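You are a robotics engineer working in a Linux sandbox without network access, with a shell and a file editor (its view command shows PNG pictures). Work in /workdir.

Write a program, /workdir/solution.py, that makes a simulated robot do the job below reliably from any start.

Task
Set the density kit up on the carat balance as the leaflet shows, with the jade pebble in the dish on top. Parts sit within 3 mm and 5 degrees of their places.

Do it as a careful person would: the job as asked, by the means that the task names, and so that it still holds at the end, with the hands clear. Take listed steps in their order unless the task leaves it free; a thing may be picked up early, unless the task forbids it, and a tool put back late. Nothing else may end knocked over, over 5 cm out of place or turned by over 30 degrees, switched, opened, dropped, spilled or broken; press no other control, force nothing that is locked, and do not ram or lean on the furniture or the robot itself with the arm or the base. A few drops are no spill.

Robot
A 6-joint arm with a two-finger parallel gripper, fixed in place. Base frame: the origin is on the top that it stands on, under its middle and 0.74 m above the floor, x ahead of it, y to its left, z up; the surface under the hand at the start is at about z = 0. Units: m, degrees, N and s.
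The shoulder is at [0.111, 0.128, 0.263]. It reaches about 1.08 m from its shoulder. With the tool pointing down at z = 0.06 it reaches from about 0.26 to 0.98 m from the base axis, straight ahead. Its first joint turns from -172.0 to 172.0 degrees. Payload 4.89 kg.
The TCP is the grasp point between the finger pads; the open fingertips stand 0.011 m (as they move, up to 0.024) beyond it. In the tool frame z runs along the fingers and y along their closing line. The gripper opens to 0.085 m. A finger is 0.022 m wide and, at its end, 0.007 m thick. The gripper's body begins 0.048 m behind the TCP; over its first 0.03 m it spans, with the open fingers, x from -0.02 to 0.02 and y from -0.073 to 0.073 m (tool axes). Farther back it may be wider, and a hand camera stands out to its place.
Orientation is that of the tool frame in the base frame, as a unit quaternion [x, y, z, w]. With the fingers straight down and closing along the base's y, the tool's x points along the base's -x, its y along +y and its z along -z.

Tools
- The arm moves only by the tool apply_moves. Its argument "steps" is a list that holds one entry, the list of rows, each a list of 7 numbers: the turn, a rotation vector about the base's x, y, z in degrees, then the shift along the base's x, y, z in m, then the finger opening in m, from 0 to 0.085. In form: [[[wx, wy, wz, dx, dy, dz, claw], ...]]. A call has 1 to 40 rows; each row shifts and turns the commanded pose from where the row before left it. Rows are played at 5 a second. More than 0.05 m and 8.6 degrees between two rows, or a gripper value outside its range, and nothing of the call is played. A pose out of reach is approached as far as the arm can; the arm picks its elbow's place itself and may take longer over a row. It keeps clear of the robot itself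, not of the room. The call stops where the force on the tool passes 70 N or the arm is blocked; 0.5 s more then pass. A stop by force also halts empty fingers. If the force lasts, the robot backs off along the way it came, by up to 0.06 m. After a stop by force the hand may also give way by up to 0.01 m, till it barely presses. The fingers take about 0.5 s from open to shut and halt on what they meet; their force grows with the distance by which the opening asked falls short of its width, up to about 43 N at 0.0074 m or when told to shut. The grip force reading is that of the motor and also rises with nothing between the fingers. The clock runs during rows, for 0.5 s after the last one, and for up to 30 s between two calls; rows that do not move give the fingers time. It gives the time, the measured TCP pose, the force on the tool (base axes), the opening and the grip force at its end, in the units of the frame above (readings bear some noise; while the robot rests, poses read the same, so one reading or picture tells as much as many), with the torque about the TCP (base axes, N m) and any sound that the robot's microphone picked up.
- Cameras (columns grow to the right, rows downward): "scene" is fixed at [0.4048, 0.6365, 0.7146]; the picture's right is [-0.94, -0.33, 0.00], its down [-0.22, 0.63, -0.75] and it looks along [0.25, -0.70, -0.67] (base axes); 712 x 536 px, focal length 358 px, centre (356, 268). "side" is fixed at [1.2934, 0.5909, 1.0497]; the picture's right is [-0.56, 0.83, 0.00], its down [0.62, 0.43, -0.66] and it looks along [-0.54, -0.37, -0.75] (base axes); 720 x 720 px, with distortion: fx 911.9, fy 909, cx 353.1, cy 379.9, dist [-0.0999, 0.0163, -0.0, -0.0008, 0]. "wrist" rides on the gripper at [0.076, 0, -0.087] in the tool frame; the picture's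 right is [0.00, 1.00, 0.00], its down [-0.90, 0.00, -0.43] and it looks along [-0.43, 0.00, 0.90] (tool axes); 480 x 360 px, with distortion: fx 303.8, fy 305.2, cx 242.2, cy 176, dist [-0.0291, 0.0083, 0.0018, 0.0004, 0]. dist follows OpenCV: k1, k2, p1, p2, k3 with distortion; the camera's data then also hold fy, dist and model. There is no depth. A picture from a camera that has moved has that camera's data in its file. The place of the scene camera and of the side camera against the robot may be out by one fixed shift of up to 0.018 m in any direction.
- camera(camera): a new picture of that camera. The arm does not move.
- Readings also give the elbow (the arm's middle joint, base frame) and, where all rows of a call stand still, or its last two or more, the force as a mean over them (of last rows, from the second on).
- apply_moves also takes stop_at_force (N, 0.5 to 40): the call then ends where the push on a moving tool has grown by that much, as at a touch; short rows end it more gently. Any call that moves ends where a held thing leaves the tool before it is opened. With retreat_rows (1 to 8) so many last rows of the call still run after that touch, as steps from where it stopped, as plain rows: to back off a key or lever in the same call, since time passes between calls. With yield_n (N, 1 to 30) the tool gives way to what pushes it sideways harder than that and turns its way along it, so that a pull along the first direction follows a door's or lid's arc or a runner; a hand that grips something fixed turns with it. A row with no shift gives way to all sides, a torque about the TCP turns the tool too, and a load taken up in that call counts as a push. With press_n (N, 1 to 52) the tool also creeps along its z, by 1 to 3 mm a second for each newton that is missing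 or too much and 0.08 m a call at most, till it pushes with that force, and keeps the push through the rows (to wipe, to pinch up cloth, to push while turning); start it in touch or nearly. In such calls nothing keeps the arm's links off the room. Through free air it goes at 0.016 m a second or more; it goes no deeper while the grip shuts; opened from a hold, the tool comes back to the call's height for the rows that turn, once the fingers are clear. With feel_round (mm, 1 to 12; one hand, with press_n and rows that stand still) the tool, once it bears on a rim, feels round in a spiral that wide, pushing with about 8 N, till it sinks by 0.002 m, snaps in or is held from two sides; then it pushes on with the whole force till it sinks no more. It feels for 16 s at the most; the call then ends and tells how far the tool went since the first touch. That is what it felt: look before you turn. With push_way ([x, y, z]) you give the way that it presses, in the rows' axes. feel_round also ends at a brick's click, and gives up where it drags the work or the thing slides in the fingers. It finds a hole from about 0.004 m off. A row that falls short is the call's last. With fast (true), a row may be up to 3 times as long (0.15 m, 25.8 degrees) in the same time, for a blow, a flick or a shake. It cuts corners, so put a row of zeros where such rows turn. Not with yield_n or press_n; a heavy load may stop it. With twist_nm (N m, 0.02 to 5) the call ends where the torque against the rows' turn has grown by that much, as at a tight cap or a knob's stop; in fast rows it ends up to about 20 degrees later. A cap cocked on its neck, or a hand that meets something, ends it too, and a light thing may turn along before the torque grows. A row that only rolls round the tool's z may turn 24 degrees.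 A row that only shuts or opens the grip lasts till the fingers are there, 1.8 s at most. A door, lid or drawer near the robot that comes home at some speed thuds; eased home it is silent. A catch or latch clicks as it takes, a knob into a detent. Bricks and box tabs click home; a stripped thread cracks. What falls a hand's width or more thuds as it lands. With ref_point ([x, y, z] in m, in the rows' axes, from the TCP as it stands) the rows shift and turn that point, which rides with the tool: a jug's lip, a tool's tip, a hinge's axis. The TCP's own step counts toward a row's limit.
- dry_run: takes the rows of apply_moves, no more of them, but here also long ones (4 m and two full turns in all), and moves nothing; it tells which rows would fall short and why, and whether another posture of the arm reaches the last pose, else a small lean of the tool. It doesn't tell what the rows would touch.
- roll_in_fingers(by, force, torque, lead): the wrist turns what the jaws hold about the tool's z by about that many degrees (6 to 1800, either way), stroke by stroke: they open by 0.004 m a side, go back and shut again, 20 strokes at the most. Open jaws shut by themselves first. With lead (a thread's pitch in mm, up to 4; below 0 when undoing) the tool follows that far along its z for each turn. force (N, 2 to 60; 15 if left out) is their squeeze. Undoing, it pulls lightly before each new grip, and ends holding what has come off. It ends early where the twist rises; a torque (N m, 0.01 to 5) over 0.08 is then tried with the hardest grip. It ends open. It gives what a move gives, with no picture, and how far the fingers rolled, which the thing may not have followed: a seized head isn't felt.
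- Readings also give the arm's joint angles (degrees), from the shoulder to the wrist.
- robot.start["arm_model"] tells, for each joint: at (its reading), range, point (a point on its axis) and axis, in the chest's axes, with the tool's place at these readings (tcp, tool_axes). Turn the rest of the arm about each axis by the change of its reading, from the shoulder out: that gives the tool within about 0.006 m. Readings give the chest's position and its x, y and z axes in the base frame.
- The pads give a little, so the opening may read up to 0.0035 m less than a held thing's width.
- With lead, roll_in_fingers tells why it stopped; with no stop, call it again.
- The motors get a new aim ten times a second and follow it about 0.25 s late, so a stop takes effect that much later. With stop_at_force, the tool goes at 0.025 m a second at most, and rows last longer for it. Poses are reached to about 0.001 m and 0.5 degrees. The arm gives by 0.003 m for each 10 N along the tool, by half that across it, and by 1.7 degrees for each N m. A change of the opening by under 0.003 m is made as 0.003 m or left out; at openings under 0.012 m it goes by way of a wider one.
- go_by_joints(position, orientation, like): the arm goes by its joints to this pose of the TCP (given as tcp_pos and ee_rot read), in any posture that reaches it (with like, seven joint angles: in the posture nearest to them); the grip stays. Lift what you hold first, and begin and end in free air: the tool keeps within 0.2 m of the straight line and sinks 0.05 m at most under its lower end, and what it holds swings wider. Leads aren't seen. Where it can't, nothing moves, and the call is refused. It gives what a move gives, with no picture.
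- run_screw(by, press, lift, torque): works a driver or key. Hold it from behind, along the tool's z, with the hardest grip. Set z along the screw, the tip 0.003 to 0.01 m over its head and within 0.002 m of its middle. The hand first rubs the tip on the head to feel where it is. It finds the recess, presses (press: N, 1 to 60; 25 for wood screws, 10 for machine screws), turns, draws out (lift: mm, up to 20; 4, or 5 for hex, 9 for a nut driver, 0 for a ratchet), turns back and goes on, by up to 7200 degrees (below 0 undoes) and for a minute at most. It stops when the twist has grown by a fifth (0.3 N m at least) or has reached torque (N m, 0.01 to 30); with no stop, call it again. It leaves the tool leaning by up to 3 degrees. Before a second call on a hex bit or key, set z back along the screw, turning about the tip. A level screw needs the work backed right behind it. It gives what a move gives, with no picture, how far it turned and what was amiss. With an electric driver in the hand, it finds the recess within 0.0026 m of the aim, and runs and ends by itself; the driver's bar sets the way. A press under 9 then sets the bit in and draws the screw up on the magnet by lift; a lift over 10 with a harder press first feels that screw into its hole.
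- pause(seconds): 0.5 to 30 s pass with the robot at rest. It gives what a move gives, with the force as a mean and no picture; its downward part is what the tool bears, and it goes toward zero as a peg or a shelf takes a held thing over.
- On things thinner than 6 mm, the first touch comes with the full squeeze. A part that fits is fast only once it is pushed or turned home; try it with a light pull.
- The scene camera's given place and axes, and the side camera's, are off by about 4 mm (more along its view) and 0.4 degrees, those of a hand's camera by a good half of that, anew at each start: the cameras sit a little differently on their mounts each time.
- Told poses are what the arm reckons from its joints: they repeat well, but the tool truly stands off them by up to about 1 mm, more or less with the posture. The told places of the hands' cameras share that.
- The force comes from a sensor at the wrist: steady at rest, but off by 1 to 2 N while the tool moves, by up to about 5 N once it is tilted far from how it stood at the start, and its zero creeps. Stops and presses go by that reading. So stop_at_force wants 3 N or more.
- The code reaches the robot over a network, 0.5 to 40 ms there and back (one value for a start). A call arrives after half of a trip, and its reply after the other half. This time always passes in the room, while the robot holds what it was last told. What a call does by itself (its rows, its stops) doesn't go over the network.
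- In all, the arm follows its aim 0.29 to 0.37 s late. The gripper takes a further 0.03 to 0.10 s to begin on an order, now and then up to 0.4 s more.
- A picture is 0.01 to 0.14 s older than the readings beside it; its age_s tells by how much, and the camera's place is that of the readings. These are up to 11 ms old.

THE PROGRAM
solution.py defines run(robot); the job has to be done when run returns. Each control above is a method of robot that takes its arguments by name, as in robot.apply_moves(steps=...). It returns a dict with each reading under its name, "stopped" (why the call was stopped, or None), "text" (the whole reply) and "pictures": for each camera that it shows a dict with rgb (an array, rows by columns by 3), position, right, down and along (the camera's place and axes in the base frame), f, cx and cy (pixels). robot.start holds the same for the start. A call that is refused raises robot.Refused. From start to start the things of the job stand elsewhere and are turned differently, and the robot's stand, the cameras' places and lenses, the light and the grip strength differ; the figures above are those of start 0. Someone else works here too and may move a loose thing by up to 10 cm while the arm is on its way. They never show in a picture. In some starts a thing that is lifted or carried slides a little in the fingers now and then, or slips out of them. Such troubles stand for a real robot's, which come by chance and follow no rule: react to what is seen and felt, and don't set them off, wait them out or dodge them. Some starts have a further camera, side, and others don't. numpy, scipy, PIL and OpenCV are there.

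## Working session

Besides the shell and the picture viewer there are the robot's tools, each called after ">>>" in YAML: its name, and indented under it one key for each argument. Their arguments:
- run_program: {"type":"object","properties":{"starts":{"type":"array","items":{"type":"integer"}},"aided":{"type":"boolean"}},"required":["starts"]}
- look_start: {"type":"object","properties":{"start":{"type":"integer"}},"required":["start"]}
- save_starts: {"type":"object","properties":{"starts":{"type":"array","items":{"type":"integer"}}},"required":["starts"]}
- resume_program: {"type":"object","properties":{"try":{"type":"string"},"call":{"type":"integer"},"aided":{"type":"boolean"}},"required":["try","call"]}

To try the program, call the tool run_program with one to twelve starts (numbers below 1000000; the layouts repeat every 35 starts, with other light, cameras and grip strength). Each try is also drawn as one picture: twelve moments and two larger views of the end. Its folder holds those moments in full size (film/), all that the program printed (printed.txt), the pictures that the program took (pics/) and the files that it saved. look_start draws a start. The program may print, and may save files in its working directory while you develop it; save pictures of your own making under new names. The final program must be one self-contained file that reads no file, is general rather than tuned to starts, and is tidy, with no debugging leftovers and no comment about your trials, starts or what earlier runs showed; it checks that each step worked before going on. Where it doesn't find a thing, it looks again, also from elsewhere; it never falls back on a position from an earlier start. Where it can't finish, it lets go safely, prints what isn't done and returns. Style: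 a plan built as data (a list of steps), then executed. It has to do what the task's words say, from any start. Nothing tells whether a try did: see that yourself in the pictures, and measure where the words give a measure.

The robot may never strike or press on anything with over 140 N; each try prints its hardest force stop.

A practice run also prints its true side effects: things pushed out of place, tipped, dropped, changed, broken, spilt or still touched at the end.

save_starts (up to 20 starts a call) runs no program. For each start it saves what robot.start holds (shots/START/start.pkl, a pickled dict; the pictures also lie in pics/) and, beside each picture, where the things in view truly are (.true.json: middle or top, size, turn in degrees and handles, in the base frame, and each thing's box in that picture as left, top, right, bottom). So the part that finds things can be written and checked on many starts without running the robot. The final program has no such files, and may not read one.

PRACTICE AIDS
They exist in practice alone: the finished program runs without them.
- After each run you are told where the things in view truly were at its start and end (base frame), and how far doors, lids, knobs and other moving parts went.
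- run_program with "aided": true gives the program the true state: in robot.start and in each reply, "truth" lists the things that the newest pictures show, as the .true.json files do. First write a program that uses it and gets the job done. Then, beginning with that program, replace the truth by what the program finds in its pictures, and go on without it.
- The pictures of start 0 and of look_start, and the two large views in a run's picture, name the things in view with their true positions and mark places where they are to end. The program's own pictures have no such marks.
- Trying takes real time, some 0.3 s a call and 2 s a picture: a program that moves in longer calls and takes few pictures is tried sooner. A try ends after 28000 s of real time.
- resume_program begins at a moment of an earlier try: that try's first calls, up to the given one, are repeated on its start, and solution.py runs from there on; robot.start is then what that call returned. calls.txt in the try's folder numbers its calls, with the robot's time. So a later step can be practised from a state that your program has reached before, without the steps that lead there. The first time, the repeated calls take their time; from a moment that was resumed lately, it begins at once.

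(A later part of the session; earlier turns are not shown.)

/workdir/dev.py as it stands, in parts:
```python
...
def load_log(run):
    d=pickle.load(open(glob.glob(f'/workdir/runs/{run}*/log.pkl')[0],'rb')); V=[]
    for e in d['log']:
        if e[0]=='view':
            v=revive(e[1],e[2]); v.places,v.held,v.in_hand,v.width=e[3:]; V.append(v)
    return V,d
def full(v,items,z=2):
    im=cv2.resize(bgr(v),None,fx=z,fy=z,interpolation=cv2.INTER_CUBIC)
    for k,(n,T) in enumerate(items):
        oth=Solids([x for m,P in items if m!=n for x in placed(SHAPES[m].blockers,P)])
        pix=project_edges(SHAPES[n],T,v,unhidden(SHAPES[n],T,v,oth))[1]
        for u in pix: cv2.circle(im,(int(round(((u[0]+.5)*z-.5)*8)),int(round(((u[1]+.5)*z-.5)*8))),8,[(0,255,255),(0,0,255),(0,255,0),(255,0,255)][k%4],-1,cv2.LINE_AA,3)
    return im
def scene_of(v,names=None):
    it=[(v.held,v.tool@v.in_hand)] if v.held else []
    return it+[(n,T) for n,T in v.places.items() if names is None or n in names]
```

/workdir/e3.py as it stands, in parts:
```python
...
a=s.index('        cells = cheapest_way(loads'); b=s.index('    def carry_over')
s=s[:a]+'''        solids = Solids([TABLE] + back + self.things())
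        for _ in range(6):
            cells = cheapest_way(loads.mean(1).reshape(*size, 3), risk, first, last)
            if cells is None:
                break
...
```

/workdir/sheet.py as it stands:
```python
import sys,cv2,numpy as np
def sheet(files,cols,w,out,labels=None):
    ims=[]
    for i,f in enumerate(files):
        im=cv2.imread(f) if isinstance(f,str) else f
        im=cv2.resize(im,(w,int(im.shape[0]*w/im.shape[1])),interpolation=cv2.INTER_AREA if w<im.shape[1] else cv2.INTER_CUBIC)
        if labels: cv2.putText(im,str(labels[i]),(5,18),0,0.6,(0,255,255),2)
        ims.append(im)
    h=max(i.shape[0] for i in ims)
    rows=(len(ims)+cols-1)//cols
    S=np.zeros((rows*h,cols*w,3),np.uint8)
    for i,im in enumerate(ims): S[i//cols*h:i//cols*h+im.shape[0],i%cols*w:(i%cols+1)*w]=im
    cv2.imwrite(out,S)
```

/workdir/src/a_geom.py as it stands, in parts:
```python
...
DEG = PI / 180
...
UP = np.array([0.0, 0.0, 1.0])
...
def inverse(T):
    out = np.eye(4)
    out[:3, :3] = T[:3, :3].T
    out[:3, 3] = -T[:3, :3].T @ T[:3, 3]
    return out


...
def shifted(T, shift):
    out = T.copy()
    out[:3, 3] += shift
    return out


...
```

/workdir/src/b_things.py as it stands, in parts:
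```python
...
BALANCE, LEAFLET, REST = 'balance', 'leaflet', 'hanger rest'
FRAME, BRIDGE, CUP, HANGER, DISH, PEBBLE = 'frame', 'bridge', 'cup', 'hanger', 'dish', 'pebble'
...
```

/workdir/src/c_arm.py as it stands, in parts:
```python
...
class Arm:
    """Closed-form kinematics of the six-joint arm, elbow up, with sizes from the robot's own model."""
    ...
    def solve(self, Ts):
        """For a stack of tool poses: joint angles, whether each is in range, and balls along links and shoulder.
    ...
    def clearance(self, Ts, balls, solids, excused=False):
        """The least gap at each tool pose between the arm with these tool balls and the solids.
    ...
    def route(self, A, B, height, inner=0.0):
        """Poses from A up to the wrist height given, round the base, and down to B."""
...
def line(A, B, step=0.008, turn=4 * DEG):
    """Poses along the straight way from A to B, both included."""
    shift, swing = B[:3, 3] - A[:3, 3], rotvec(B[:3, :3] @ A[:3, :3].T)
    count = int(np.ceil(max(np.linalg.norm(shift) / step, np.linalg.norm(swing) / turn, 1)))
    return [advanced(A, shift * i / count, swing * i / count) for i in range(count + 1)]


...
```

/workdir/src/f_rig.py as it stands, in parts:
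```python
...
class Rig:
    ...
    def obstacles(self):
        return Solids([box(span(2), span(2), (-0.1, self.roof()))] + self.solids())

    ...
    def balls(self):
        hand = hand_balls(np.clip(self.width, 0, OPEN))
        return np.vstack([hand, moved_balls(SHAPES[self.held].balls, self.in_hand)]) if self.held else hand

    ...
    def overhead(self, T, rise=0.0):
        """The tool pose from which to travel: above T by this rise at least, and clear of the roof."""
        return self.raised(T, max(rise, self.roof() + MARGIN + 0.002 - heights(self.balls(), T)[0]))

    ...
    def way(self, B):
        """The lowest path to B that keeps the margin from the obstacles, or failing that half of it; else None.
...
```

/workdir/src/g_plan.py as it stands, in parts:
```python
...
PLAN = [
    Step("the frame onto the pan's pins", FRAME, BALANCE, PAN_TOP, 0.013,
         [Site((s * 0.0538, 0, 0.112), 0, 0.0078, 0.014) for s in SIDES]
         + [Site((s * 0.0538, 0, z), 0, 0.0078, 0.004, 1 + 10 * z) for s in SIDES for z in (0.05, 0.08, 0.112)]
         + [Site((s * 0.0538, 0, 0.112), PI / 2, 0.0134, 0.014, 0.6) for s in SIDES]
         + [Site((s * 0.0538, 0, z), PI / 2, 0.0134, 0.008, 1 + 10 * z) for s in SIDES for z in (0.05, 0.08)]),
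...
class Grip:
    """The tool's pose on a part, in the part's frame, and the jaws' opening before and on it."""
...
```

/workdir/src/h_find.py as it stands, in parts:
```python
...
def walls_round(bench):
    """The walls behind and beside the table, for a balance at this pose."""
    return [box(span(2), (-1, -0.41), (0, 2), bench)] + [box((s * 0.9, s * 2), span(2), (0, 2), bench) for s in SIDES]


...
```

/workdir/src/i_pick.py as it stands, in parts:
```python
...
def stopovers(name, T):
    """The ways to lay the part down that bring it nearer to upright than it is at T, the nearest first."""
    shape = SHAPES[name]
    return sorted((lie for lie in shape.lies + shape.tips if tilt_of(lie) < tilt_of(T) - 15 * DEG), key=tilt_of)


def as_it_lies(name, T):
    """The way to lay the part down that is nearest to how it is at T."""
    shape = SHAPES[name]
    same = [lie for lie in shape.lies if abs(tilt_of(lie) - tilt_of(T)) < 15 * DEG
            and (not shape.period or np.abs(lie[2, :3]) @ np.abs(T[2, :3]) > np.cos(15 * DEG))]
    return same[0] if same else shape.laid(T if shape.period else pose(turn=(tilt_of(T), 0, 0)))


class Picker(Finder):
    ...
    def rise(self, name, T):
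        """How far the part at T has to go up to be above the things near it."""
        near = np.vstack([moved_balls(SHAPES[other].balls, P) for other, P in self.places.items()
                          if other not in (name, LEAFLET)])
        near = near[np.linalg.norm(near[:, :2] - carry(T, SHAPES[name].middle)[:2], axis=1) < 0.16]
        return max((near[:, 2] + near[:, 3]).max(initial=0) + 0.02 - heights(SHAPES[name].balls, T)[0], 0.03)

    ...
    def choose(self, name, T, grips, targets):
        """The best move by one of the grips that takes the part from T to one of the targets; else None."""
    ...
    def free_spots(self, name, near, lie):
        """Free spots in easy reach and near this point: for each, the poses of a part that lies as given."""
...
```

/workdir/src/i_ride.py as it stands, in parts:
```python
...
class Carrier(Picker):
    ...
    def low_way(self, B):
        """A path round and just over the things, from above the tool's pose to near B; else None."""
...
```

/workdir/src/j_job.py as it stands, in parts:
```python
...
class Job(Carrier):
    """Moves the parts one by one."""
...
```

```bash
cd /workdir && sed -n '/\[56|/,$p' runs/040_start295/notes.txt | cut -c1-150 | head -60; echo; grep -E "cup" runs/040_start297/notes.txt | grep -E "locate|other end|event" | cut -c1-130 | head -50
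```

```text
[56|146] locate cup s0.69 n2.2 c1.0 d[ 0.5 -0.5 -0.1] r[ 0.  -0.  -0.3]
[56|146] event cup dev flip to 90
[57|149] hover cup s0.77 n1.0 c1.0 d[ 0.3 -0.5  0. ] r[ 0. -0.  0.]
[58|151] hover cup s0.68 n1.1 c1.0 d[ 0.5 -0.4  0. ] r[ 0. -0. -0.]
[58|156] gripped cup w0.0508 claw0.0480 f16.1 F[0.0, 1.5, 0.1]
[59|158] in hand cup s0.64 n0.8 c1.0 d[-0.6 -0.  -0. ] r[ 0.  -0.1 -0. ]
[59|158] in hand? cup s0.77 n0.8 c1.0 d[-0.2 -0.1 -0.9] r[ 0.1  0.6 -0.2]
[59|158] event cup slid
[59|158] way cup low [17, 16, 16, 17, 18, 19, 19, 19]
[60|160] in hand cup s0.63 n0.8 c1.0 d[-0. -0.  0.] r[-0.  0.  0.]
[60|160] in hand? cup s0.71 n0.8 c1.0 d[-0.6  0.   0.7] r[-0.   0.1  0. ]
[60|161] trouble cup 
[61|164] in hand cup s0.69 n0.8 c1.0 d[-0.  0.  0.] r[-0.  0.  0.]
[61|164] in hand? cup s0.77 n0.8 c1.0 d[-0.6  0.1  1.4] r[-0.1 -1.5  0.2]
[61|164] way cup high
[62|167] in hand cup s0.61 n0.8 c1.0 d[-0.6 -0.   0. ] r[ 0. -0. -0.]
[62|167] in hand? cup s0.67 n0.8 c1.0 d[-0.6 -0.1  0.5] r[ 0.1  0.  -0.3]
[63|169] in hand cup s0.77 n0.8 c1.0 d[0.1 0.  0. ] r[-0.1  0.   0.1]
[66|182] seated bridge s0.54 n2.0 c0.9 [ 504.9 -342.7   61.6] y-44.5 t1.1 [0.3 0.1 1.1]
[68|186] locate cup s0.59 n2.2 c1.0 d[1.1 0.4 0.1] r[-0.   0.  -1.1]
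[68|186] event cup dev flip to 90
[69|189] hover cup s0.67 n0.7 c1.0 d[-0.6  0.2  0. ] r[ 0. -0. -0.]
[70|191] hover cup s0.65 n0.7 c1.0 d[-0.5 -0.3  0. ] r[ 0. -0. -0.]
[70|195] gripped cup w0.0517 claw0.0480 f20.5 F[-0.9, -0.8, 0.0]
[71|197] in hand cup s0.57 n0.3 c1.0 d[ 0.2  0.1 -0. ] r[0. 0. 0.]
[71|197] in hand? cup s0.83 n0.3 c1.0 d[6.  0.  4.9] r[0.  7.1 0.1]
[71|197] event cup slid
[71|197] way cup high
[71|198] trouble cup 
[72|200] in hand cup s0.40 n0.3 c1.0 d[-1.3 -0.  -0. ] r[-0.  0. -0.]
[72|200] in hand? cup s0.64 n0.4 c1.0 d[-17.7  -0.2   1.8] r[  0.1 -10.8   0.3]
[72|200] event cup slid
[72|200] way cup high
[72|201] trouble cup 
[73|203] in hand cup s0.63 n0.4 c1.0 d[ 0.1 -0.   0. ] r[0. 0. 0.]
[73|203] in hand? cup s0.67 n0.4 c1.0 d[ 0.4 -0.2  0.8] r[0.  0.7 0.1]
[73|203] way cup high
[73|204] trouble cup 
[74|206] in hand cup s0.61 n0.4 c1.0 d[ 0.  -0.1  0. ] r[ 0. -0.  0.]
[74|206] in hand? cup s0.70 n0.4 c1.0 d[ 0.4 -0.2  1.4] r[0.  1.1 0.1]
[74|206] way cup high
[74|207] trouble cup 
[75|209] in hand cup s0.63 n0.4 c1.0 d[ 0.  -0.1  0. ] r[ 0. -0.  0.]
[75|209] in hand? cup s0.72 n0.4 c1.0 d[ 0.1 -0.3  0.9] r[0.1 0.5 0.2]
[75|209] way cup high
[75|210] trouble cup 
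[76|212] in hand cup s0.58 n0.4 c1.0 d[-0.   0.1  0. ] r[ 0.  -0.1  0. ]
[76|212] in hand? cup s0.65 n0.4 c1.0 d[ 0.6 -0.2  2.2] r[0.1 1.6 0.2]
[76|212] way cup high
[76|213] trouble cup 
[77|215] in hand cup s0.62 n0.4 c1.0 d[ 0.1 -0.   0. ] r[ 0.  -0.1  0. ]
[77|215] in hand? cup s0.66 n0.4 c1.0 d[ 0.5 -0.2  2.2] r[0.1 1.6 0.2]
[77|215] way cup high
[77|216] trouble cup 
[78|218] in hand cup s0.57 n0.4 c1.0 d[0.1 0.  0. ] r[ 0.  -0.1  0. ]
[78|218] in hand? cup s0.64 n0.5 c1.0 d[ 1.4 -0.   4.7] r[ 0.2 -0.1  0.6]
[78|218] way cup high
[78|219] trouble cup 
[79|221] in hand cup s0.53 n0.4 c1.0 d[0.3 0.2 0. ] r[0. 0. 0.]
[79|221] in hand? cup s0.66 n0.5 c1.0 d[-5.9 -0.  11.2] r[-0.1 -0.3 -0.2]

[38|99] locate cup s0.78 n2.2 c1.0 d[-0.6 -0.2  0.3] r[-0.  -0.  -1.1]
[38|99] event cup dev flip to 90
[41|110] event cup slid
[42|112] event cup slid
[50|135] other end cup s0.49 n4.5 c1.0 d[1.3 4.5 1.3] r[-1.4  1.1 -0.4]
[50|135] locate cup s0.49 n4.5 c1.0 d[1.3 4.5 1.3] r[-1.4  1.1 -0.4]
[50|135] event cup dev flip to 90
[54|150] event cup slid
[59|170] other end cup s0.49 n4.8 c1.0 d[-3.3  2.3 -0.4] r[ 0.9  0.  -1.1]
[59|170] locate cup s0.49 n4.8 c1.0 d[-3.3  2.3 -0.4] r[ 0.9  0.  -1.1]
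[59|170] event cup dev flip to 90
[62|183] event cup slid
[68|204] other end cup s0.52 n4.7 c1.0 d[-3.2  1.3 -1.1] r[ 1.9 -1.1  0.2]
[68|204] locate cup s0.52 n4.7 c1.0 d[-3.2  1.3 -1.1] r[ 1.9 -1.1  0.2]
[68|204] event cup dev flip to 90
[77|241] other end cup s0.50 n4.7 c1.0 d[10.3 -6.1 -1.5] r[ 0.8 -0.3 -0.6]
[77|241] locate cup s0.50 n4.7 c1.0 d[10.3 -6.1 -1.5] r[ 0.8 -0.3 -0.6]
[77|241] event cup dev flip to 90
[80|254] event cup slid
[86|274] other end cup s0.50 n5.0 c1.0 d[ 0.9 -0.4  1.7] r[-1.3  0.6  1. ]
[86|274] locate cup s0.50 n5.0 c1.0 d[ 0.9 -0.4  1.7] r[-1.3  0.6  1. ]
[86|274] event cup dev flip to 90
[95|308] other end cup s0.50 n4.8 c1.0 d[-0.6  0.2  1. ] r[-0.7 -0.3  0.2]
[95|308] locate cup s0.50 n4.8 c1.0 d[-0.6  0.2  1. ] r[-0.7 -0.3  0.2]
[95|308] event cup dev flip to 90
[104|344] other end cup s0.50 n5.0 c1.0 d[ 0.2 -0.9  1.8] r[-1.2  0.9  0.4]
[104|344] locate cup s0.50 n5.0 c1.0 d[ 0.2 -0.9  1.8] r[-1.2  0.9  0.4]
[104|344] event cup dev flip to 90
[113|380] other end cup s0.49 n4.8 c1.0 d[-0.3  0.8 -0.8] r[ 0.8 -0.4 -0.6]
[113|380] locate cup s0.49 n4.8 c1.0 d[-0.3  0.8 -0.8] r[ 0.8 -0.4 -0.6]
[113|380] event cup dev flip to 90
[122|415] other end cup s0.47 n4.8 c1.0 d[0.2 0.6 1.6] r[-0.8  0.6 -0.1]
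[122|415] locate cup s0.47 n4.8 c1.0 d[0.2 0.6 1.6] r[-0.8  0.6 -0.1]
[130|433] other end cup s0.48 n4.7 c1.0 d[-1.1 -0.3 -2. ] r[ 1.2 -0.9 -0.5]
[130|433] locate cup s0.49 n4.5 c1.0 d[33.9 59.4  0.5] r[-155.5   89.5   -0.3]
[130|433] event cup dev flip to 180
[133|446] event cup slid
[134|449] event cup slid
[137|463] other end cup s0.71 n2.2 c1.0 d[-2.2  1.8  0.9] r[0.  0.  0.6]
[137|463] locate cup s0.71 n2.2 c1.0 d[-2.2  1.8  0.9] r[0.  0.  0.6]
[138|469] event cup felt open=True 0.0008
[140|475] locate cup s0.75 n2.0 c1.0 d[0.  0.3 0.5] r[-0.  -0.   1.2]
[144|488] event cup slid
```

```bash
cd /workdir && cat src/i_ride.py && sed -n '/^class Arm/,$p' src/c_arm.py
```

```text
# ---------------------------------------------------------------- carrying

class Relief:
    """A map of how high the things on the table stand."""

    def __init__(self, balls, cell=0.002):
        self.corner, self.cell = balls[:, :2].min(0) - 0.1, cell
        self.map = np.full(self._cells(balls[:, :2].max(0) + 0.1)[::-1], 0.005, np.float32)
        for ball in balls[np.argsort(balls[:, 2] + balls[:, 3])]:
            cv2.circle(self.map, self._cells(ball[:2]).tolist(), round(ball[3] / cell), ball[2] + ball[3], -1)

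    def _cells(self, points):
        return np.round((points - self.corner) / self.cell).astype(int)

    def lowest(self, Ts, balls):
        """The tool poses, moved up or down till these tool balls just clear the things."""
        centres, out = balls_at(Ts, balls), Ts.copy()
        cells = np.clip(self._cells(centres[..., :2]), 0, np.array(self.map.shape[::-1]) - 1)
        reach, under = np.ceil(balls[:, 3] / self.cell).astype(int), np.zeros(cells.shape[:2])
        for size in np.unique(reach).tolist():
            wide = cv2.dilate(self.map, cv2.getStructuringElement(cv2.MORPH_ELLIPSE, (2 * size + 1,) * 2))
            under[:, reach == size] = wide[cells[:, reach == size, 1], cells[:, reach == size, 0]]
        out[:, 2, 3] += (under + balls[:, 3] - centres[..., 2]).max(1)
        return out


def grown(balls, by):
    return balls + (0, 0, 0, by)


def cheapest_way(points, risk, start, goal):
    """The cells of a grid from start to goal along which length times risk adds up to the least; else None."""
    queue, reached = [(0.0, start, [])], set()
    while queue:
        cost, cell, trail = heapq.heappop(queue)
        if cell == goal:
            return trail + [cell]
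        if cell not in reached:
            reached.add(cell)
            ranges = [range(max(at - 1, 0), min(at + 2, size)) for at, size in zip(cell, risk.shape)]
            for near in itertools.product(*ranges):
                if near not in reached and np.isfinite(risk[near] + risk[cell]):
                    length = np.linalg.norm(points[near] - points[cell]) + MM
                    heapq.heappush(queue, (cost + length * (risk[near] + risk[cell]), near, trail + [cell]))
    return None


def over_hills(path, slope=1.5):
    """The path raised where needed, so that it climbs and sinks by this slope at most, and a little early."""
    along = np.cumsum([0] + [np.linalg.norm((B - A)[:2, 3]) + 0.08 * apart(A, B)[1] for A, B in zip(path, path[1:])])
    out = path.copy()
    out[:, 2, 3] = (path[:, 2, 3] - slope * np.maximum(np.abs(along - along[:, None]) - 0.008, 0)).max(1)
    return out


class Carrier(Picker):
    """Carries a part low over the table and away from its edges, so that no harm comes of a fall."""

    def gate(self, B, relief, balls):
        """The lowest pose over the relief from which a straight move, down or between the frame's posts, leads to B."""
        offsets = [(0, 0, 0)] + [(0, side * far, 0) for side in SIDES for far in (0.035, 0.07)]
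        offsets = np.array(offsets) @ self.places[BALANCE][:3, :3].T * (1, 1, 0)
        gates = relief.lowest(np.array([shifted(B, offset) for offset in offsets]), balls)
        gates[:, 2, 3] = np.maximum(gates[:, 2, 3], B[2, 3])
        solids = Solids(self.solids())
        for index in np.argsort(gates[:, 2, 3] + 0.5 * np.linalg.norm(offsets, axis=1)):
            if index == 0 or self.arm.clearance(line(gates[index], B), self.balls(), solids).min() > 0.005:
                return gates[index]

    def lanes(self, A, B):
        """A grid round the way from A to B: its size, the cells of A and B, and a function from cells to tool poses."""
        middle = carry(self.in_hand, SHAPES[self.held].middle)
        start, ahead = carry(A, middle), (carry(B, middle) - carry(A, middle)) * (1, 1, 0)
        count = int(max(np.linalg.norm(ahead) / 0.02, apart(A, B)[1] / (8 * DEG), 4))
        turns = self.arm.turned(A, B, np.linspace(0, 1, 201))

        def poses(cells):
            share, aside = (cells[:, :1] - 4) / count, (cells[:, 1:] - 10) * 0.02
            Ts = np.tile(np.eye(4), (len(cells), 1, 1))
            Ts[:, :3, :3] = turns[np.round(np.interp(share[:, 0], (0.05, 0.8), (0, 200))).astype(int)]
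            Ts[:, :3, 3] = start + share * ahead + aside * np.cross(UP, unit(ahead)) - Ts[:, :3, :3] @ middle
            return Ts

        return (count + 9, 21), (4, 10), (4 + count, 10), poses

    def low_way(self, B):
        """A path round and just over the things, from above the tool's pose to near B; else None."""
        load = moved_balls(SHAPES[self.held].balls, self.in_hand)
        balls = grown(self.balls(), 0.011)
        fixed = (BALANCE, *self.seated)
        relief = Relief(np.vstack([grown(moved_balls(SHAPES[name].balls, T), 0 if name in fixed else 0.013)
                                   for name, T in self.places.items()]))
        end = self.gate(B, relief, grown(balls, 0.003))
        size, first, last, poses = self.lanes(self.tool, end)
        Ts = relief.lowest(poses(np.indices(size).reshape(2, -1).T), grown(balls, 0.003))
        loads = balls_at(Ts, load)[..., :3]
        inside = (TABLE_HALF - np.abs(carry(inverse(self.bench), loads.mean(1))[:, :2] - TABLE_MIDDLE)).min(1)
        risk = (0.03 + loads[..., 2].min(1)) * (1 + 3 * np.exp(-inside / 0.08))
        back = [box(span(2), (-1, CLUTTER), (0, 0.1), self.bench)] + self.room
        room = self.arm.clearance(Ts, self.balls()[::3], Solids(back + self.things(set(self.places) - {LEAFLET})))
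        risk = np.where(room > 0.005, risk + 20 * np.maximum(0.025 - room, 0), np.inf).reshape(size)
        solids = Solids([TABLE] + back + self.things())
        for _ in range(6):
            cells = cheapest_way(loads.mean(1).reshape(*size, 3), risk, first, last)
            if cells is None:
                break
            cells = np.repeat(np.array([first, *cells, last], float), 4, axis=0)
            cells = ndimage.gaussian_filter1d(cells, 2.5, 0, mode='nearest', truncate=2.8)
            path = relief.lowest(poses(cells), balls)
            path[[0, -1], 2, 3] = np.maximum(path[[0, -1], 2, 3], (self.tool[2, 3], end[2, 3]))
            path = over_hills(path)
            tight = self.arm.clearance(path, self.balls(), solids) < 0.005
            if not tight.any():
                return [*path, end] if self.in_reach(line(self.tool, path[0]) + [*path, end]) else None
            risk[tuple(np.round(cells[tight]).astype(int).T)] = np.inf
        return None

    def carry_over(self, place):
        """Takes the held part to where a straight move leads to this pose: the low way, or else over everything."""
        name, B = self.held, place @ inverse(self.in_hand)
        all_known = not self.lost and len(self.places) == len(SHAPES) - 1
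        path = self.low_way(B) if all_known else None
        self.note('way', name, 'high' if path is None else f'low {[round(heights(self.balls(), T)[0] * 1000) for T in path[::-8][::-1]]}')
        if path is None:
            self.ascend(self.overhead(self.tool, self.rise(name, self.tool @ self.in_hand)))
            self.go(self.overhead(B, self.rise(name, place)))
        else:
            self.ascend(path[0])
            self.follow([self.tool, *path], CARRY)
class Arm:
    """Closed-form kinematics of the six-joint arm, elbow up, with sizes from the robot's own model."""

    def __init__(self, start):
        model = start['arm_model']
        point = np.array(model['point']) + start['chest position']
        axis = np.array(model['axis'])
        self.hub, self.body, self.stand = point[0], Solids([PLATE, COLUMN]), Solids(STAND)
        self.limits = np.array(model['range'])[[0, 1, 3, 4, 5, 6]] * DEG
        self.limits += np.array([4, 4, 0, 6, 0, 6])[:, None] * DEG * (1, -1)
        self.limits[2] = 12 * DEG, self.limits[2, 1] - 4 * DEG
        self.limits[4] = 25 * DEG, 142 * DEG
        self.offset = (point[5] - self.hub) @ axis[1]
        self.upper = np.linalg.norm(np.cross(point[3] - point[1], axis[1]))
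        self.fore = np.linalg.norm(np.cross(point[4] - point[3], axis[1]))
        self.neck = (point[5] - point[6]) @ axis[5]
        self.tool = (np.array(model['tcp']) + start['chest position'] - point[5]) @ axis[6]

    def wrist(self, T):
        return T[..., :3, 3] - self.tool * T[..., :3, 2]

    def solve(self, Ts):
        """For a stack of tool poses: joint angles, whether each is in range, and balls along links and shoulder.

        In range also means that the arm keeps clear of itself and of its stand.
        """
        x, z = Ts[:, :3, 0], Ts[:, :3, 2]
        wrist = self.wrist(Ts) - self.hub
        radius = np.hypot(wrist[:, 0], wrist[:, 1])
        swing = wrap(np.arctan2(wrist[:, 1], wrist[:, 0]) - np.arcsin(np.clip(self.offset / radius, -1, 1)))
        ahead = np.c_[np.cos(swing), np.sin(swing), 0 * swing]
        left = np.cross(UP, ahead)
        back = unit(np.cross(left, z))
        neck = wrist + self.neck * back
        out, up = (neck * ahead).sum(1), neck[:, 2]
        cosine = (out ** 2 + up ** 2 - self.upper ** 2 - self.fore ** 2) / (2 * self.upper * self.fore)
        bend = np.arccos(np.clip(cosine, -1, 1))
        lean = np.arctan2(out, up) - np.arctan2(self.fore * np.sin(bend), self.upper + self.fore * np.cos(bend))
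        pitch = np.arctan2(back[:, 2], -(back * ahead).sum(1))
        roll = np.arctan2((np.cross(back, x) * z).sum(1), (back * x).sum(1))
        joints = np.c_[swing, lean, bend, lean + bend - pitch, np.arccos(np.clip((left * z).sum(1), -1, 1)), roll]
        fine = ((joints > self.limits[:, 0]) & (joints < self.limits[:, 1])).all(1) & (radius > self.offset + 0.03)
        elbow = self.upper * (np.sin(lean)[:, None] * ahead + np.cos(lean)[:, None] * UP)
        hinge = neck - self.offset * left
        links = [(elbow + s * (hinge - elbow), 0.05) for s in np.linspace(0, 1, 9)]
        links += [(hinge + s * left, 0.048) for s in (-0.02, 0.04, 0.09, 0.13)]
        links += [(neck + s * back, 0.046) for s in (0.02, -0.035, -0.07)] + [(wrist - 0.02 * z, 0.046)]
        links += [(s * elbow + self.offset * left, 0.065) for s in (0.4, 0.6, 0.8, 1.0)]
        balls = np.stack([np.c_[p + self.hub, np.full(len(Ts), r)] for p, r in links], 1)
        shoulder = np.stack([np.c_[s * elbow + self.offset * left + self.hub, np.full(len(Ts), 0.075)]
                             for s in (0, 0.15, 0.3, 0.45, 0.6)], 1)
        fine &= least_gap(balls_at(Ts, OPEN_HAND), balls[:, :10]) > 0.03
        fine &= least_gap(balls[:, 13:17], shoulder) > 0.015
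        fine &= (self.body.gaps(balls[:, 1:17]) > 0.005) & (self.body.gaps(balls[:, [0, 17, 18, 19, 20]]) > 0.024)
        return joints, fine, balls, shoulder

    def roll(self, T):
        """The angle of the last joint at this tool pose."""
        return self.solve(T[None])[0][0, 5]

    def clearance(self, Ts, balls, solids, excused=False):
        """The least gap at each tool pose between the arm with these tool balls and the solids.

        It is -1 where the pose is out of range, unless that is excused there.
        """
        Ts = np.asarray(Ts)
        _, fine, links, shoulder = self.solve(Ts)
        gaps = np.full(len(Ts), -1.0)
        for part in np.array_split(np.flatnonzero(fine | excused), 1 + len(Ts) // 40):
            if not len(part):
                continue
            tool = balls_at(Ts[part], balls)
            gaps[part] = np.min([solids.gaps(tool), solids.gaps(links[part]) - 0.005, self.stand.gaps(tool),
                                 least_gap(tool, shoulder[part]) - 0.012, least_gap(tool, links[part, 5:9])], 0)
        return gaps

    def _polar(self, T):
        """A tool pose as the wrist's radius, bearing and height, the tool's heading, and its lean."""
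        wrist = self.wrist(T) - self.hub
        joints = self.solve(T[None])[0][0]
        axis = np.cross(-UP, T[:3, 2])
        lean = unit(axis) * np.arccos(np.clip(-T[2, 2], -1, 1))
        heading = yaw_of(pose(turn=-lean) @ T @ TOOL_DOWN)
        heading = joints[0] - joints[5] + wrap(heading - joints[0] + joints[5])
        bearing = joints[0] + wrap(np.arctan2(wrist[1], wrist[0]) - joints[0])
        return np.r_[np.hypot(*wrist[:2]), bearing, wrist[2], heading, flat(yaw=-heading)[:3, :3] @ lean]

    def turned(self, A, B, shares):
        """The tool's orientations so far along the way from A to B, the way round that the wrist allows."""
        a, b = self._polar(A), self._polar(B)
        return np.array([self._from_polar(a + share * (b - a)) for share in shares])[:, :3, :3]

    def _from_polar(self, state):
        radius, bearing, height, heading = state[:4]
        T = flat(yaw=heading) @ pose(turn=state[4:]) @ TOOL_DOWN
        T[:3, 3] = self.hub + (radius * np.cos(bearing), radius * np.sin(bearing), height) + self.tool * T[:3, 2]
        return T

    def drawn_in(self, T, radius, rise):
        """The tool pose higher up and, on the same bearing, no farther out than this radius."""
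        state = self._polar(T)
        state[0], state[2] = min(state[0], radius), state[2] + rise
        return self._from_polar(state)

    def route(self, A, B, height, inner=0.0):
        """Poses from A up to the wrist height given, round the base, and down to B."""
        a, b = self._polar(A), self._polar(B)
        corners = [a]
        for end in (a, b):
            corner = end.copy()
            corner[2] = max(end[2], height - self.hub[2])
            longest = np.sqrt(max((self.upper + self.fore - 0.02) ** 2 - (corner[2] + 0.03) ** 2, 0.01)) + self.neck
            if corner[2] > end[2]:
                corner[0] = min(max(end[0], inner), longest)
            corners.append(corner)
        corners.append(b)
        path = [A]
        for one, two in zip(corners, corners[1:]):
            change = np.abs(two - one)
            count = int(np.ceil(max((change[0] + change[2] + change[1] * max(one[0], two[0])) / 0.02,
                                    (change[3] + change[4:].sum()) / (6 * DEG))))
            path += [self._from_polar(one + (two - one) * (i + 1) / count) for i in range(count)]
        return path


def line(A, B, step=0.008, turn=4 * DEG):
    """Poses along the straight way from A to B, both included."""
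    shift, swing = B[:3, 3] - A[:3, 3], rotvec(B[:3, :3] @ A[:3, :3].T)
    count = int(np.ceil(max(np.linalg.norm(shift) / step, np.linalg.norm(swing) / turn, 1)))
    return [advanced(A, shift * i / count, swing * i / count) for i in range(count + 1)]


def timed(path, speed):
    """The path resampled to one pose a row, easing in and out; speed is in metres a row."""
    steps = [max(np.linalg.norm(B[:3, 3] - A[:3, 3]) / speed,
                 np.linalg.norm(rotvec(B[:3, :3] @ A[:3, :3].T)) / (8 * DEG), 1e-6) for A, B in zip(path, path[1:])]
    along = np.r_[0, np.cumsum(steps)]
    count = int(np.ceil(along[-1])) + 3
    pace = np.minimum(np.minimum(np.arange(count) + 1, count - np.arange(count)), 3.0)
    index = np.interp(along[-1] * np.cumsum(pace) / pace.sum(), along, np.arange(len(path)))
    whole = np.minimum(index.astype(int), len(path) - 2)
    return [between(path[i], path[i + 1], at - i) for i, at in zip(whole, index)]
```

```bash
cd /workdir && sed -n '/\[79|/,$p' runs/040_start295/notes.txt | grep -vE "in hand|slid" | cut -c1-130 | awk 'NR>38' | head -30; sed -n '/^16[0-2] /p;/^19[5-9] /p;/^20[0-4] /p' runs/040_start295/moves.txt | cut -c1-170; cat > /tmp/t6.py <<'EOF'
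import sys; sys.path.insert(0,'/workdir')
from dev import *
V,d=load_log('040_start295')
arm=Arm(d['start'])
for i in (70,71,72,80,95,96,97):
    v=V[i]; j,f,_,_=arm.solve(v.tool[None]); print(i,(v.tool[:3,3]*1000).round(),'z',v.tool[:3,2].round(2),'y',v.tool[:3,1].round(2),(j[0]/DEG).round(),f)
print((arm.limits/DEG).round())
sheet([full(V[i],scene_of(V[i])) for i in (60,71,72,80)],4,480,'/tmp/a.png')
EOF
OMP_NUM_THREADS=1 python /tmp/t6.py; grep -H "locate cup" runs/0[2-4]*/notes.txt | awk '{s=substr($4,2)+0; if (s<0.5) print}' | grep -v 040_start297 | cut -c6-100
```

```text
[109|307] hover cup s0.71 n1.0 c1.0 d[-0.2 -0.3  0. ] r[ 0. -0.  0.]
[110|309] hover cup s0.80 n1.1 c1.0 d[-0.3 -0.2  0. ] r[ 0. -0.  0.]
[110|312] gripped cup w0.0512 claw0.0480 f20.8 F[-0.5, 2.1, 0.8]
[111|314] way cup low [17, 16, 16, 17, 18, 19, 19, 19]
[117|335] other end cup s0.58 n4.5 c1.0 d[13.3  0.8 -1.5] r[0.5 0.3 0.2]
[117|335] locate cup s0.58 n4.5 c1.0 d[13.3  0.8 -1.5] r[0.5 0.3 0.2]
[117|335] event cup dev flip to 180
[118|339] hover cup s0.45 n1.0 c1.0 d[-1.3 -0.2 -0. ] r[-0. -0. -1.]
[119|341] hover cup s0.42 n1.1 c1.0 d[0.3 0.2 0.1] r[0.6 0.  0.7]
[119|341] trouble cup 
[122|350] seated bridge s0.58 n1.8 c0.9 [ 504.9 -342.3   62.2] y-44.5 t0.9 [0.5 0.7 1. ]
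161 n7 d[-5.8 -0.7 -8. ] r[-0.7 -0.6  0.5] c0.0480 -> [411.3 -65.1  52. ] w0.0508 F[0.2, -0.3, -0.5] None
162 n4 d[0. 0. 0.] r[0. 0. 0.] c0.0480 -> [411.3 -65.1  52. ] w0.0508 F[0.0, -0.5, -0.5] None
195 n5 d[0. 0. 0.] r[0. 0. 0.] c0.0480 -> [ 316.2 -232.5   62.5] w0.0517 F[-0.9, -0.8, 0.0] None
196 n11 d[ 0.  0. 15.] r[0. 0. 0.] c0.0480 -> [ 316.3 -232.5   76.4] w0.0517 F[-0.4, -0.8, -0.7] None
198 n17 d[  0.    0.  122.2] r[0. 0. 0.] c0.0480 -> [ 316.1 -232.4  199. ] w0.0517 F[-0.6, -0.9, -0.9] None
199 n4 d[0. 0. 0.] r[0. 0. 0.] c0.0480 -> [ 316.1 -232.3  198.9] w0.0517 F[-0.7, -0.9, -0.7] None
201 n8 d[ 0.  0. 30.] r[0. 0. 0.] c0.0480 -> [ 315.9 -232.5  229.4] w0.0517 F[-0.5, -1.2, -1.3] None
202 n4 d[0. 0. 0.] r[0. 0. 0.] c0.0480 -> [ 315.9 -232.5  229.4] w0.0517 F[-0.4, -1.1, -1.2] None
204 n8 d[ 0.  0. 30.] r[0. 0. 0.] c0.0480 -> [ 316.5 -232.6  259. ] w0.0517 F[-0.4, -1.1, -0.9] None
70 [ 324. -205.  110.] z [-0.2  -0.68 -0.71] y [-0.96  0.28 -0.  ] [ -33.   26.  154.  195.  132. -113.] [ True]
71 [ 316. -232.   76.] z [-0.2  -0.68 -0.71] y [-0.96  0.28  0.01] [ -38.   38.  153.  211.  131. -120.] [ True]
72 [ 316. -232.  199.] z [-0.2  -0.68 -0.71] y [-0.96  0.28  0.01] [ -38.    2.  152.  174.  131. -120.] [ True]
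80 [ 316. -233.  438.] z [-0.2  -0.68 -0.71] y [-0.96  0.28  0.01] [ -38.  -28.  127.  120.  131. -120.] [ True]
95 [ 317. -232.  889.] z [-0.2  -0.68 -0.71] y [-0.96  0.28  0.01] [ -38.   -1.   32.   51.  131. -120.] [ True]
96 [ 377. -166.   97.] z [-0.01 -0.73 -0.68] y [-1.    0.    0.01] [ -23.   34.  152.  208.  132. -122.] [ True]
97 [ 377. -167.   88.] z [-0.01 -0.73 -0.68] y [-1.    0.    0.01] [ -23.   37.  152.  210.  132. -122.] [ True]
[[-166.  166.]
 [ -91.  108.]
 [  12.  160.]
 [ -60.  267.]
 [  25.  142.]
 [-169.  169.]]
021_start47/notes.txt:[72|184] locate cup s0.34 n1.2 c1.0 d[  2.4 -10.5   0. ] r[ 0.  -0.   0.1
024_start115/notes.txt:[94|284] locate cup s0.13 n2.2 c1.0 d[ 2.4  4.1 -0. ] r[-0.   0.  -0.1]
028_start12/notes.txt:[63|167] locate cup s0.20 n4.9 c1.0 d[ 1.4 -0.   4. ] r[-3.9  0.2 -1.9]
028_start12/notes.txt:[67|175] locate cup s0.27 n4.7 c1.0 d[-4.   0.9  3.6] r[ 0.   1.3 -1.5]
028_start12/notes.txt:[77|195] locate cup s0.41 n4.6 c1.0 d[ 1.1 -2.6 13.7] r[ 1.   5.  -1.4]
028_start12/notes.txt:[81|203] locate cup s0.33 n5.0 c1.0 d[-6.2 -1.  -9. ] r[ 7.3 -0.9 -2.1]
028_start12/notes.txt:[103|250] locate cup s0.42 n4.5 c1.0 d[-9.1  6.  12.1] r[ 1.5  8.8 -0.2]
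028_start19/notes.txt:[73|218] locate cup s0.14 n2.2 c1.0 d[-2.9 -1.1 -0.1] r[-0. -0.  0.]
028_start25/notes.txt:[33|91] locate cup s0.00 n0.0 c1.0 d[0. 0. 0.] r[0. 0. 0.]
034_start236/notes.txt:[73|203] locate cup s0.12 n5.0 c1.0 d[ 5.4  3.8 -7.9] r[ 2.8  0.3 -1.4]
034_start240/notes.txt:[81|243] locate cup s0.16 n2.2 c1.0 d[ 2.5  3.7 -0.1] r[-0. -0. -0.]
034_start242/notes.txt:[118|320] locate cup s0.07 n2.2 c1.0 d[5.  0.7 0. ] r[ 0.  0. -0.]
034_start242/notes.txt:[126|336] locate cup s0.30 n4.0 c1.0 d[ 2.6 -0.1 -0.6] r[ 2.2  1.4 -0.9]
034_start242/notes.txt:[132|348] locate cup s0.00 n0.0 c1.0 d[0. 0. 0.] r[0. 0. 0.]
034_start242/notes.txt:[141|369] locate cup s0.00 n0.0 c1.0 d[0. 0. 0.] r[0. 0. 0.]
034_start242/notes.txt:[146|382] locate cup s0.00 n0.0 c1.0 d[0. 0. 0.] r[0. 0. 0.]
034_start242/notes.txt:[151|395] locate cup s0.00 n0.0 c1.0 d[0. 0. 0.] r[0. 0. 0.]
034_start242/notes.txt:[156|408] locate cup s0.00 n0.0 c1.0 d[0. 0. 0.] r[0. 0. 0.]
034_start242/notes.txt:[161|421] locate cup s0.00 n0.0 c1.0 d[0. 0. 0.] r[0. 0. 0.]
034_start242/notes.txt:[166|434] locate cup s0.00 n0.0 c1.0 d[0. 0. 0.] r[0. 0. 0.]
034_start242/notes.txt:[171|447] locate cup s0.00 n0.0 c1.0 d[0. 0. 0.] r[0. 0. 0.]
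034_start242/notes.txt:[176|460] locate cup s0.00 n0.0 c1.0 d[0. 0. 0.] r[0. 0. 0.]
034_start242/notes.txt:[181|473] locate cup s0.00 n0.0 c1.0 d[0. 0. 0.] r[0. 0. 0.]
034_start242/notes.txt:[186|486] locate cup s0.00 n0.0 c1.0 d[0. 0. 0.] r[0. 0. 0.]
034_start242/notes.txt:[191|499] locate cup s0.00 n0.0 c1.0 d[0. 0. 0.] r[0. 0. 0.]
034_start242/notes.txt:[196|512] locate cup s0.00 n0.0 c1.0 d[0. 0. 0.] r[0. 0. 0.]
034_start242/notes.txt:[201|525] locate cup s0.00 n0.0 c1.0 d[0. 0. 0.] r[0. 0. 0.]
040_start295/notes.txt:[102|292] locate cup s0.15 n2.2 c1.0 d[-1.2  5.   0. ] r[-0.  0.  0.]
040_start307/notes.txt:[50|136] locate cup s0.12 n2.2 c1.0 d[ 5.   1.1 -0. ] r[-0.  -0.   0.1]
```

View /tmp/a.png

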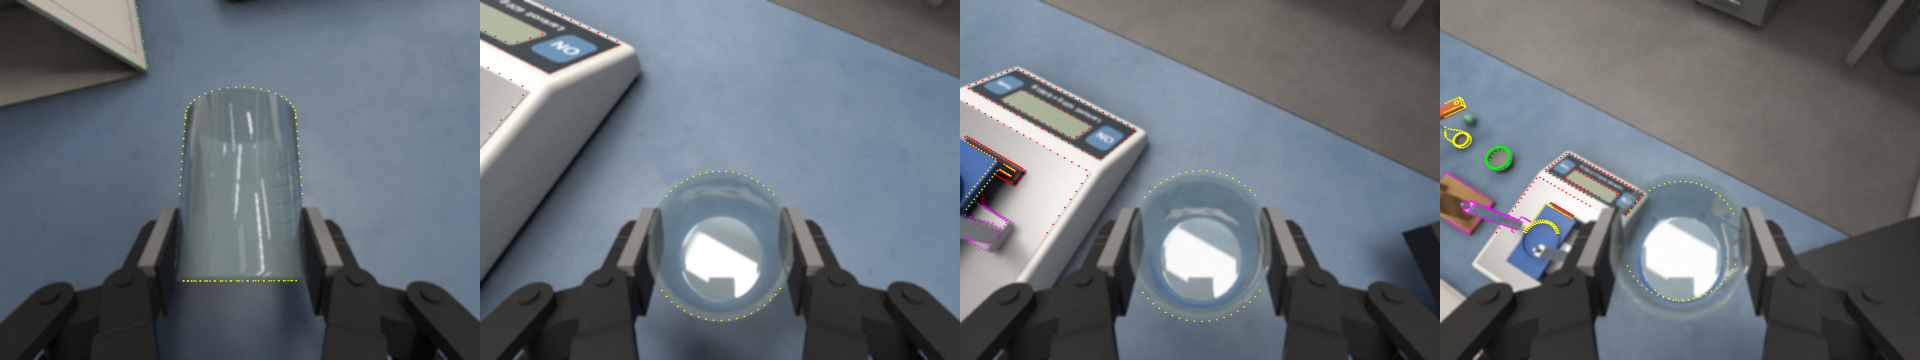

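```bash
cd /workdir && sed -n '/^15[7-9] /p;/^16[0-4] /p' runs/040_start295/moves.txt | cut -c1-170; grep -n "trouble" runs/040_start297/notes.txt; sed -n '/^11[0-6] /p' runs/040_start297/moves.txt | cut -c1-170; awk '{print $4}' runs/040_start295/calls.txt | cut -c1 | tr -d '\n' | cut -c200-400; cat > /tmp/t7.py <<'EOF'
import sys; sys.path.insert(0,'/workdir')
from dev import *
V,d=load_log('040_start295')
class R:
    Refused=KeyError
    start={**d['start'],'pictures':{'wrist':dict(position=[0,0,0],right=[1,0,0],down=[0,1,0],along=[0,0,1])}}
    @staticmethod
    def dry_run(steps): print('dry'); return {}
j=Job(R,PLAN); v=V[72]
j.places=dict(v.places); j.bench=j.places[BALANCE]; j.room=walls_round(j.bench); j.held=CUP; j.in_hand=V[71].in_hand; j.tool=v.tool.copy(); j.width=v.width; j.seated=[FRAME,BRIDGE]
B=j.overhead(V[96].tool,0.1)
A=j.tool; balls=j.balls(); solids=j.obstacles()
print(B[:3,3],j.arm.clearance([A,B],balls,solids,excused=True), j.arm.solve(np.array([A,B]))[1])
print(j.way(B) is not None)
p=np.array(line(A,B)); print(j.arm.solve(p)[1], (j.arm.clearance(p,balls,solids,excused=True)*1000).round())
EOF
OMP_NUM_THREADS=1 python /tmp/t7.py
```

```text
157 n11 d[ 0.  0. 15.] r[0. 0. 0.] c0.0480 -> [449.6 -95.1  78.2] w0.0508 F[0.2, 1.7, -0.5] None
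159 n18 d[-44.   29.3 -26.9] r[-85.9 -11.5  44.1] c0.0480 -> [411.3 -65.1  52.3] w0.0508 F[-0.1, -0.4, -0.4] None
161 n7 d[-5.8 -0.7 -8. ] r[-0.7 -0.6  0.5] c0.0480 -> [411.3 -65.1  52. ] w0.0508 F[0.2, -0.3, -0.5] None
162 n4 d[0. 0. 0.] r[0. 0. 0.] c0.0480 -> [411.3 -65.1  52. ] w0.0508 F[0.0, -0.5, -0.5] None
163 n16 d[  0.    0.  116.1] r[0. 0. 0.] c0.0480 -> [411.3 -65.4 168.2] w0.0508 F[-0.5, -0.1, -0.8] None
64:[43|118] trouble cup 
111 n39 d[-111.4    9.5  -28. ] r[  -4.8  -39.2 -226.5] c0.0480 -> [823.8  48.4  51.1] w0.0504 F[0.3, -0.6, -1.3] None
113 n7 d[ 1.8  2.8 -7.6] r[-11.5   6.6  -0.2] c0.0480 -> [825.6  51.5  43.4] w0.0504 F[0.1, -0.5, -1.6] None
115 n4 d[ 0.1 -0.3 -3.9] r[ 0.4 -0.   0. ] c0.0480 -> [825.7  51.3  39.1] w0.0504 F[-0.2, 0.1, -1.2] None
116 n21 d[ 0.   0.  -9.5] r[0. 0. 0.] c0.0480 -> [826.1  51.4  32.5] w0.0504 F[0.1, -0.4, -0.6] stopped in row 17: the force on the tool
aaaaacdacaaacadacacaaaaaaadacdacdacdacdacadacacaaaaacaacaacaacaacaacaacaacaacaacaacaacaacaacaacaacaacaacaacaacaacaacaacaacaacdaacacaaaaaaaadacdacdacdacdacdacdacdacdacdacdacadacacaaaacdacacaaaaaaadacada
[ 0.3771     -0.1664      0.19772029] [0.02541403 0.024     ] [ True  True]
dry
True
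[ True  True  True  True  True  True  True  True  True  True  True  True  True] [25. 25. 25. 25. 25. 25. 25. 25. 24. 24. 24. 24. 24.]
```

```bash
cd /workdir && cat >> /tmp/t7.py <<'EOF'
print('---')
j.tool=V[73].tool.copy(); j.in_hand=V[74].in_hand
taken=V[70].places[CUP]; name=CUP; T=j.tool@j.in_hand
grips=[Grip(inverse(j.in_hand),.051,.077,0.,0.)]
for k in range(3):
  for lie in [*stopovers(name,taken),as_it_lies(name,taken),as_it_lies(name,T)]:
    move=j.choose(name,T,grips,sum(j.free_spots(name,taken[:3,3],lie),[]))
    if move: break
  place=shifted(move.target,UP*.012); B0=place@inverse(j.in_hand); B=j.overhead(B0,j.rise(name,place)); A=j.tool
  print('target',B0[:3,3].round(3),B[:3,3].round(3),B[:3,2].round(2),(j.arm.solve(np.array([A,B0,B]))[0]/DEG).round(),j.arm.clearance([A,B],j.balls(),j.obstacles(),excused=True))
  print('low',j.low_way(B0) is not None,'way',j.way(B) is not None)
  for p in (np.array(line(A,B)),np.array(j.arm.route(A,B,.45,0)),np.array(j.arm.route(A,B,.6,.4))):
    print(j.arm.solve(p)[1]*1,(j.arm.clearance(p,j.balls(),j.obstacles(),excused=True)*1000).round())
  j.balked.append(B)
EOF
OMP_NUM_THREADS=1 python /tmp/t7.py | sed -n '/---/,$p' | cut -c1-260
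```

```text
---
target [ 0.257 -0.306  0.087] [ 0.257 -0.306  0.21 ] [-0.65  0.38 -0.66] [[ -38.   -5.  150.  165.  131. -120.]
 [ -63.   30.  114.  100.  114.  -23.]
 [ -63.   17.  109.   82.  114.  -23.]] [0.04203053 0.024     ]
low False way False
[1 1 1 1 1 1 0 0 0 0 0 0 0 0 0 0 0 0 0 0 0 0 0 1 1 1 1] [42. 41. 41. 40. 39. 38. 31. 25. 20. 15. 11.  8.  6.  5.  5.  5.  7. 10. 13. 16. 20. 25. 27. 26. 25. 25. 24.]
[1 1 1 1 1 1 1 1 1 1 1 0 0 0 0 0 0 0 0 0 0 0 0 0 0 0 0 0 1 1 1 1 1 1 1 1] [42. 49. 49. 49. 48. 47. 47. 47. 46. 40. 34. 29. 24. 19. 14. 10.  7.  5.  4.  4.  4.  6.  8. 11. 14. 19. 23. 28. 33. 38. 44. 49. 49. 49. 44. 24.]
[1 1 1 1 1 1 1 1 1 1 1 1 1 1 1 1 1 1 1 1 1 0 0 0 0 0 0 0 0 0 0 0 0 0 0 0 0 0 0 1 1 1 1 1 1 1 1 1 1 1 1 1] [42. 49. 49. 49. 49. 49. 48. 48. 48. 48. 48. 48. 48. 48. 48. 48. 48. 47. 46. 40. 34. 28. 22. 17. 13.  9.  6.  4.  4.  4.  6.  8. 11. 16. 20. 24. 26. 28. 3
 42. 44. 47. 49. 49. 49. 49. 49. 43. 24.]
target [ 0.254 -0.308  0.087] [ 0.254 -0.308  0.21 ] [-0.37  0.65 -0.66] [[ -38.   -5.  150.  165.  131. -120.]
 [ -73.   31.  111.   94.   99.   -9.]
 [ -73.   19.  105.   76.   99.   -9.]] [0.04203053 0.024     ]
low False way False
[1 1 1 1 1 1 0 0 0 0 0 0 0 0 0 0 0 0 0 0 0 0 0 1 1 1 1 1 1 1 1 1 1 1 1] [42. 41. 41. 40. 40. 38. 31. 25. 20. 15. 11.  8.  6.  6.  6.  7.  9. 12. 15. 18. 23. 27. 30. 30. 29. 29. 28. 28. 27. 27. 26. 26. 25. 25. 24.]
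[1 1 1 1 1 1 1 1 1 1 0 0 0 0 0 0 0 0 0 0 0 0 0 0 0 0 0 1 1 1 1 1 1 1 1 1 1 1 1 1 1 1] [42. 49. 49. 49. 48. 48. 48. 47. 45. 39. 33. 28. 22. 17. 13. 10.  7.  5.  4.  4.  6.  8. 11. 14. 19. 23. 28. 34. 39. 45. 51. 57. 63. 68. 72. 74. 74. 75. 75. 64. 44. 24.]
[1 1 1 1 1 1 1 1 1 1 1 1 1 1 1 1 1 1 1 1 0 0 0 0 0 0 0 0 0 0 0 0 0 0 0 0 0 0 1 1 1 1 1 1 1 1 1 1 1 1 1 1 1 1 1 1 1 1] [42. 49. 49. 49. 49. 49. 48. 48. 48. 48. 48. 48. 48. 48. 48. 48. 48. 47. 46. 40. 33. 28. 22. 17. 13.  9.  6.  5.  4.  5.  7. 10. 14. 18. 23. 2
 54. 59. 63. 69. 72. 75. 75. 75. 75. 75. 75. 75. 75. 62. 43. 24.]
target [ 0.299 -0.136  0.087] [ 0.299 -0.136  0.21 ] [-0.65  0.38 -0.66] [[ -38.   -5.  150.  165.  131. -120.]
 [ -47.   23.  126.  101.  102.  -12.]
 [ -47.    8.  120.   80.  102.  -12.]] [0.04203053 0.024     ]
low False way False
[1 1 1 1 1 0 0 0 0 0 0 0 0 0 0 0 0 0 1 1 1 1 1 1 1 1 1] [42. 41. 41. 40. 37. 28. 21. 15. 10.  7.  5.  6.  7. 10. 14. 19. 24. 30. 30. 29. 28. 27. 27. 26. 25. 25. 24.]
[1 1 1 1 1 1 1 0 0 0 0 0 0 0 0 0 0 1 1 1 1 1 1 1 1 1] [42. 49. 49. 49. 48. 47. 44. 33. 23. 15.  8.  5.  4.  7. 13. 21. 30. 40. 51. 62. 71. 74. 74. 64. 44. 24.]
[1 1 1 1 1 1 1 1 1 1 1 1 1 1 1 1 1 1 1 0 0 0 0 0 0 0 0 0 0 0 1 1 1 1 1 1 1 1 1 1 1 1 1 1 1 1] [42. 49. 49. 49. 49. 49. 48. 48. 48. 48. 48. 48. 48. 48. 48. 48. 48. 45. 35. 26. 18. 11.  6.  4.  5.  9. 15. 23. 27. 32. 38. 46. 55. 62. 66. 69. 71. 73. 74. 74. 74. 7
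 74. 62. 43. 24.]
```

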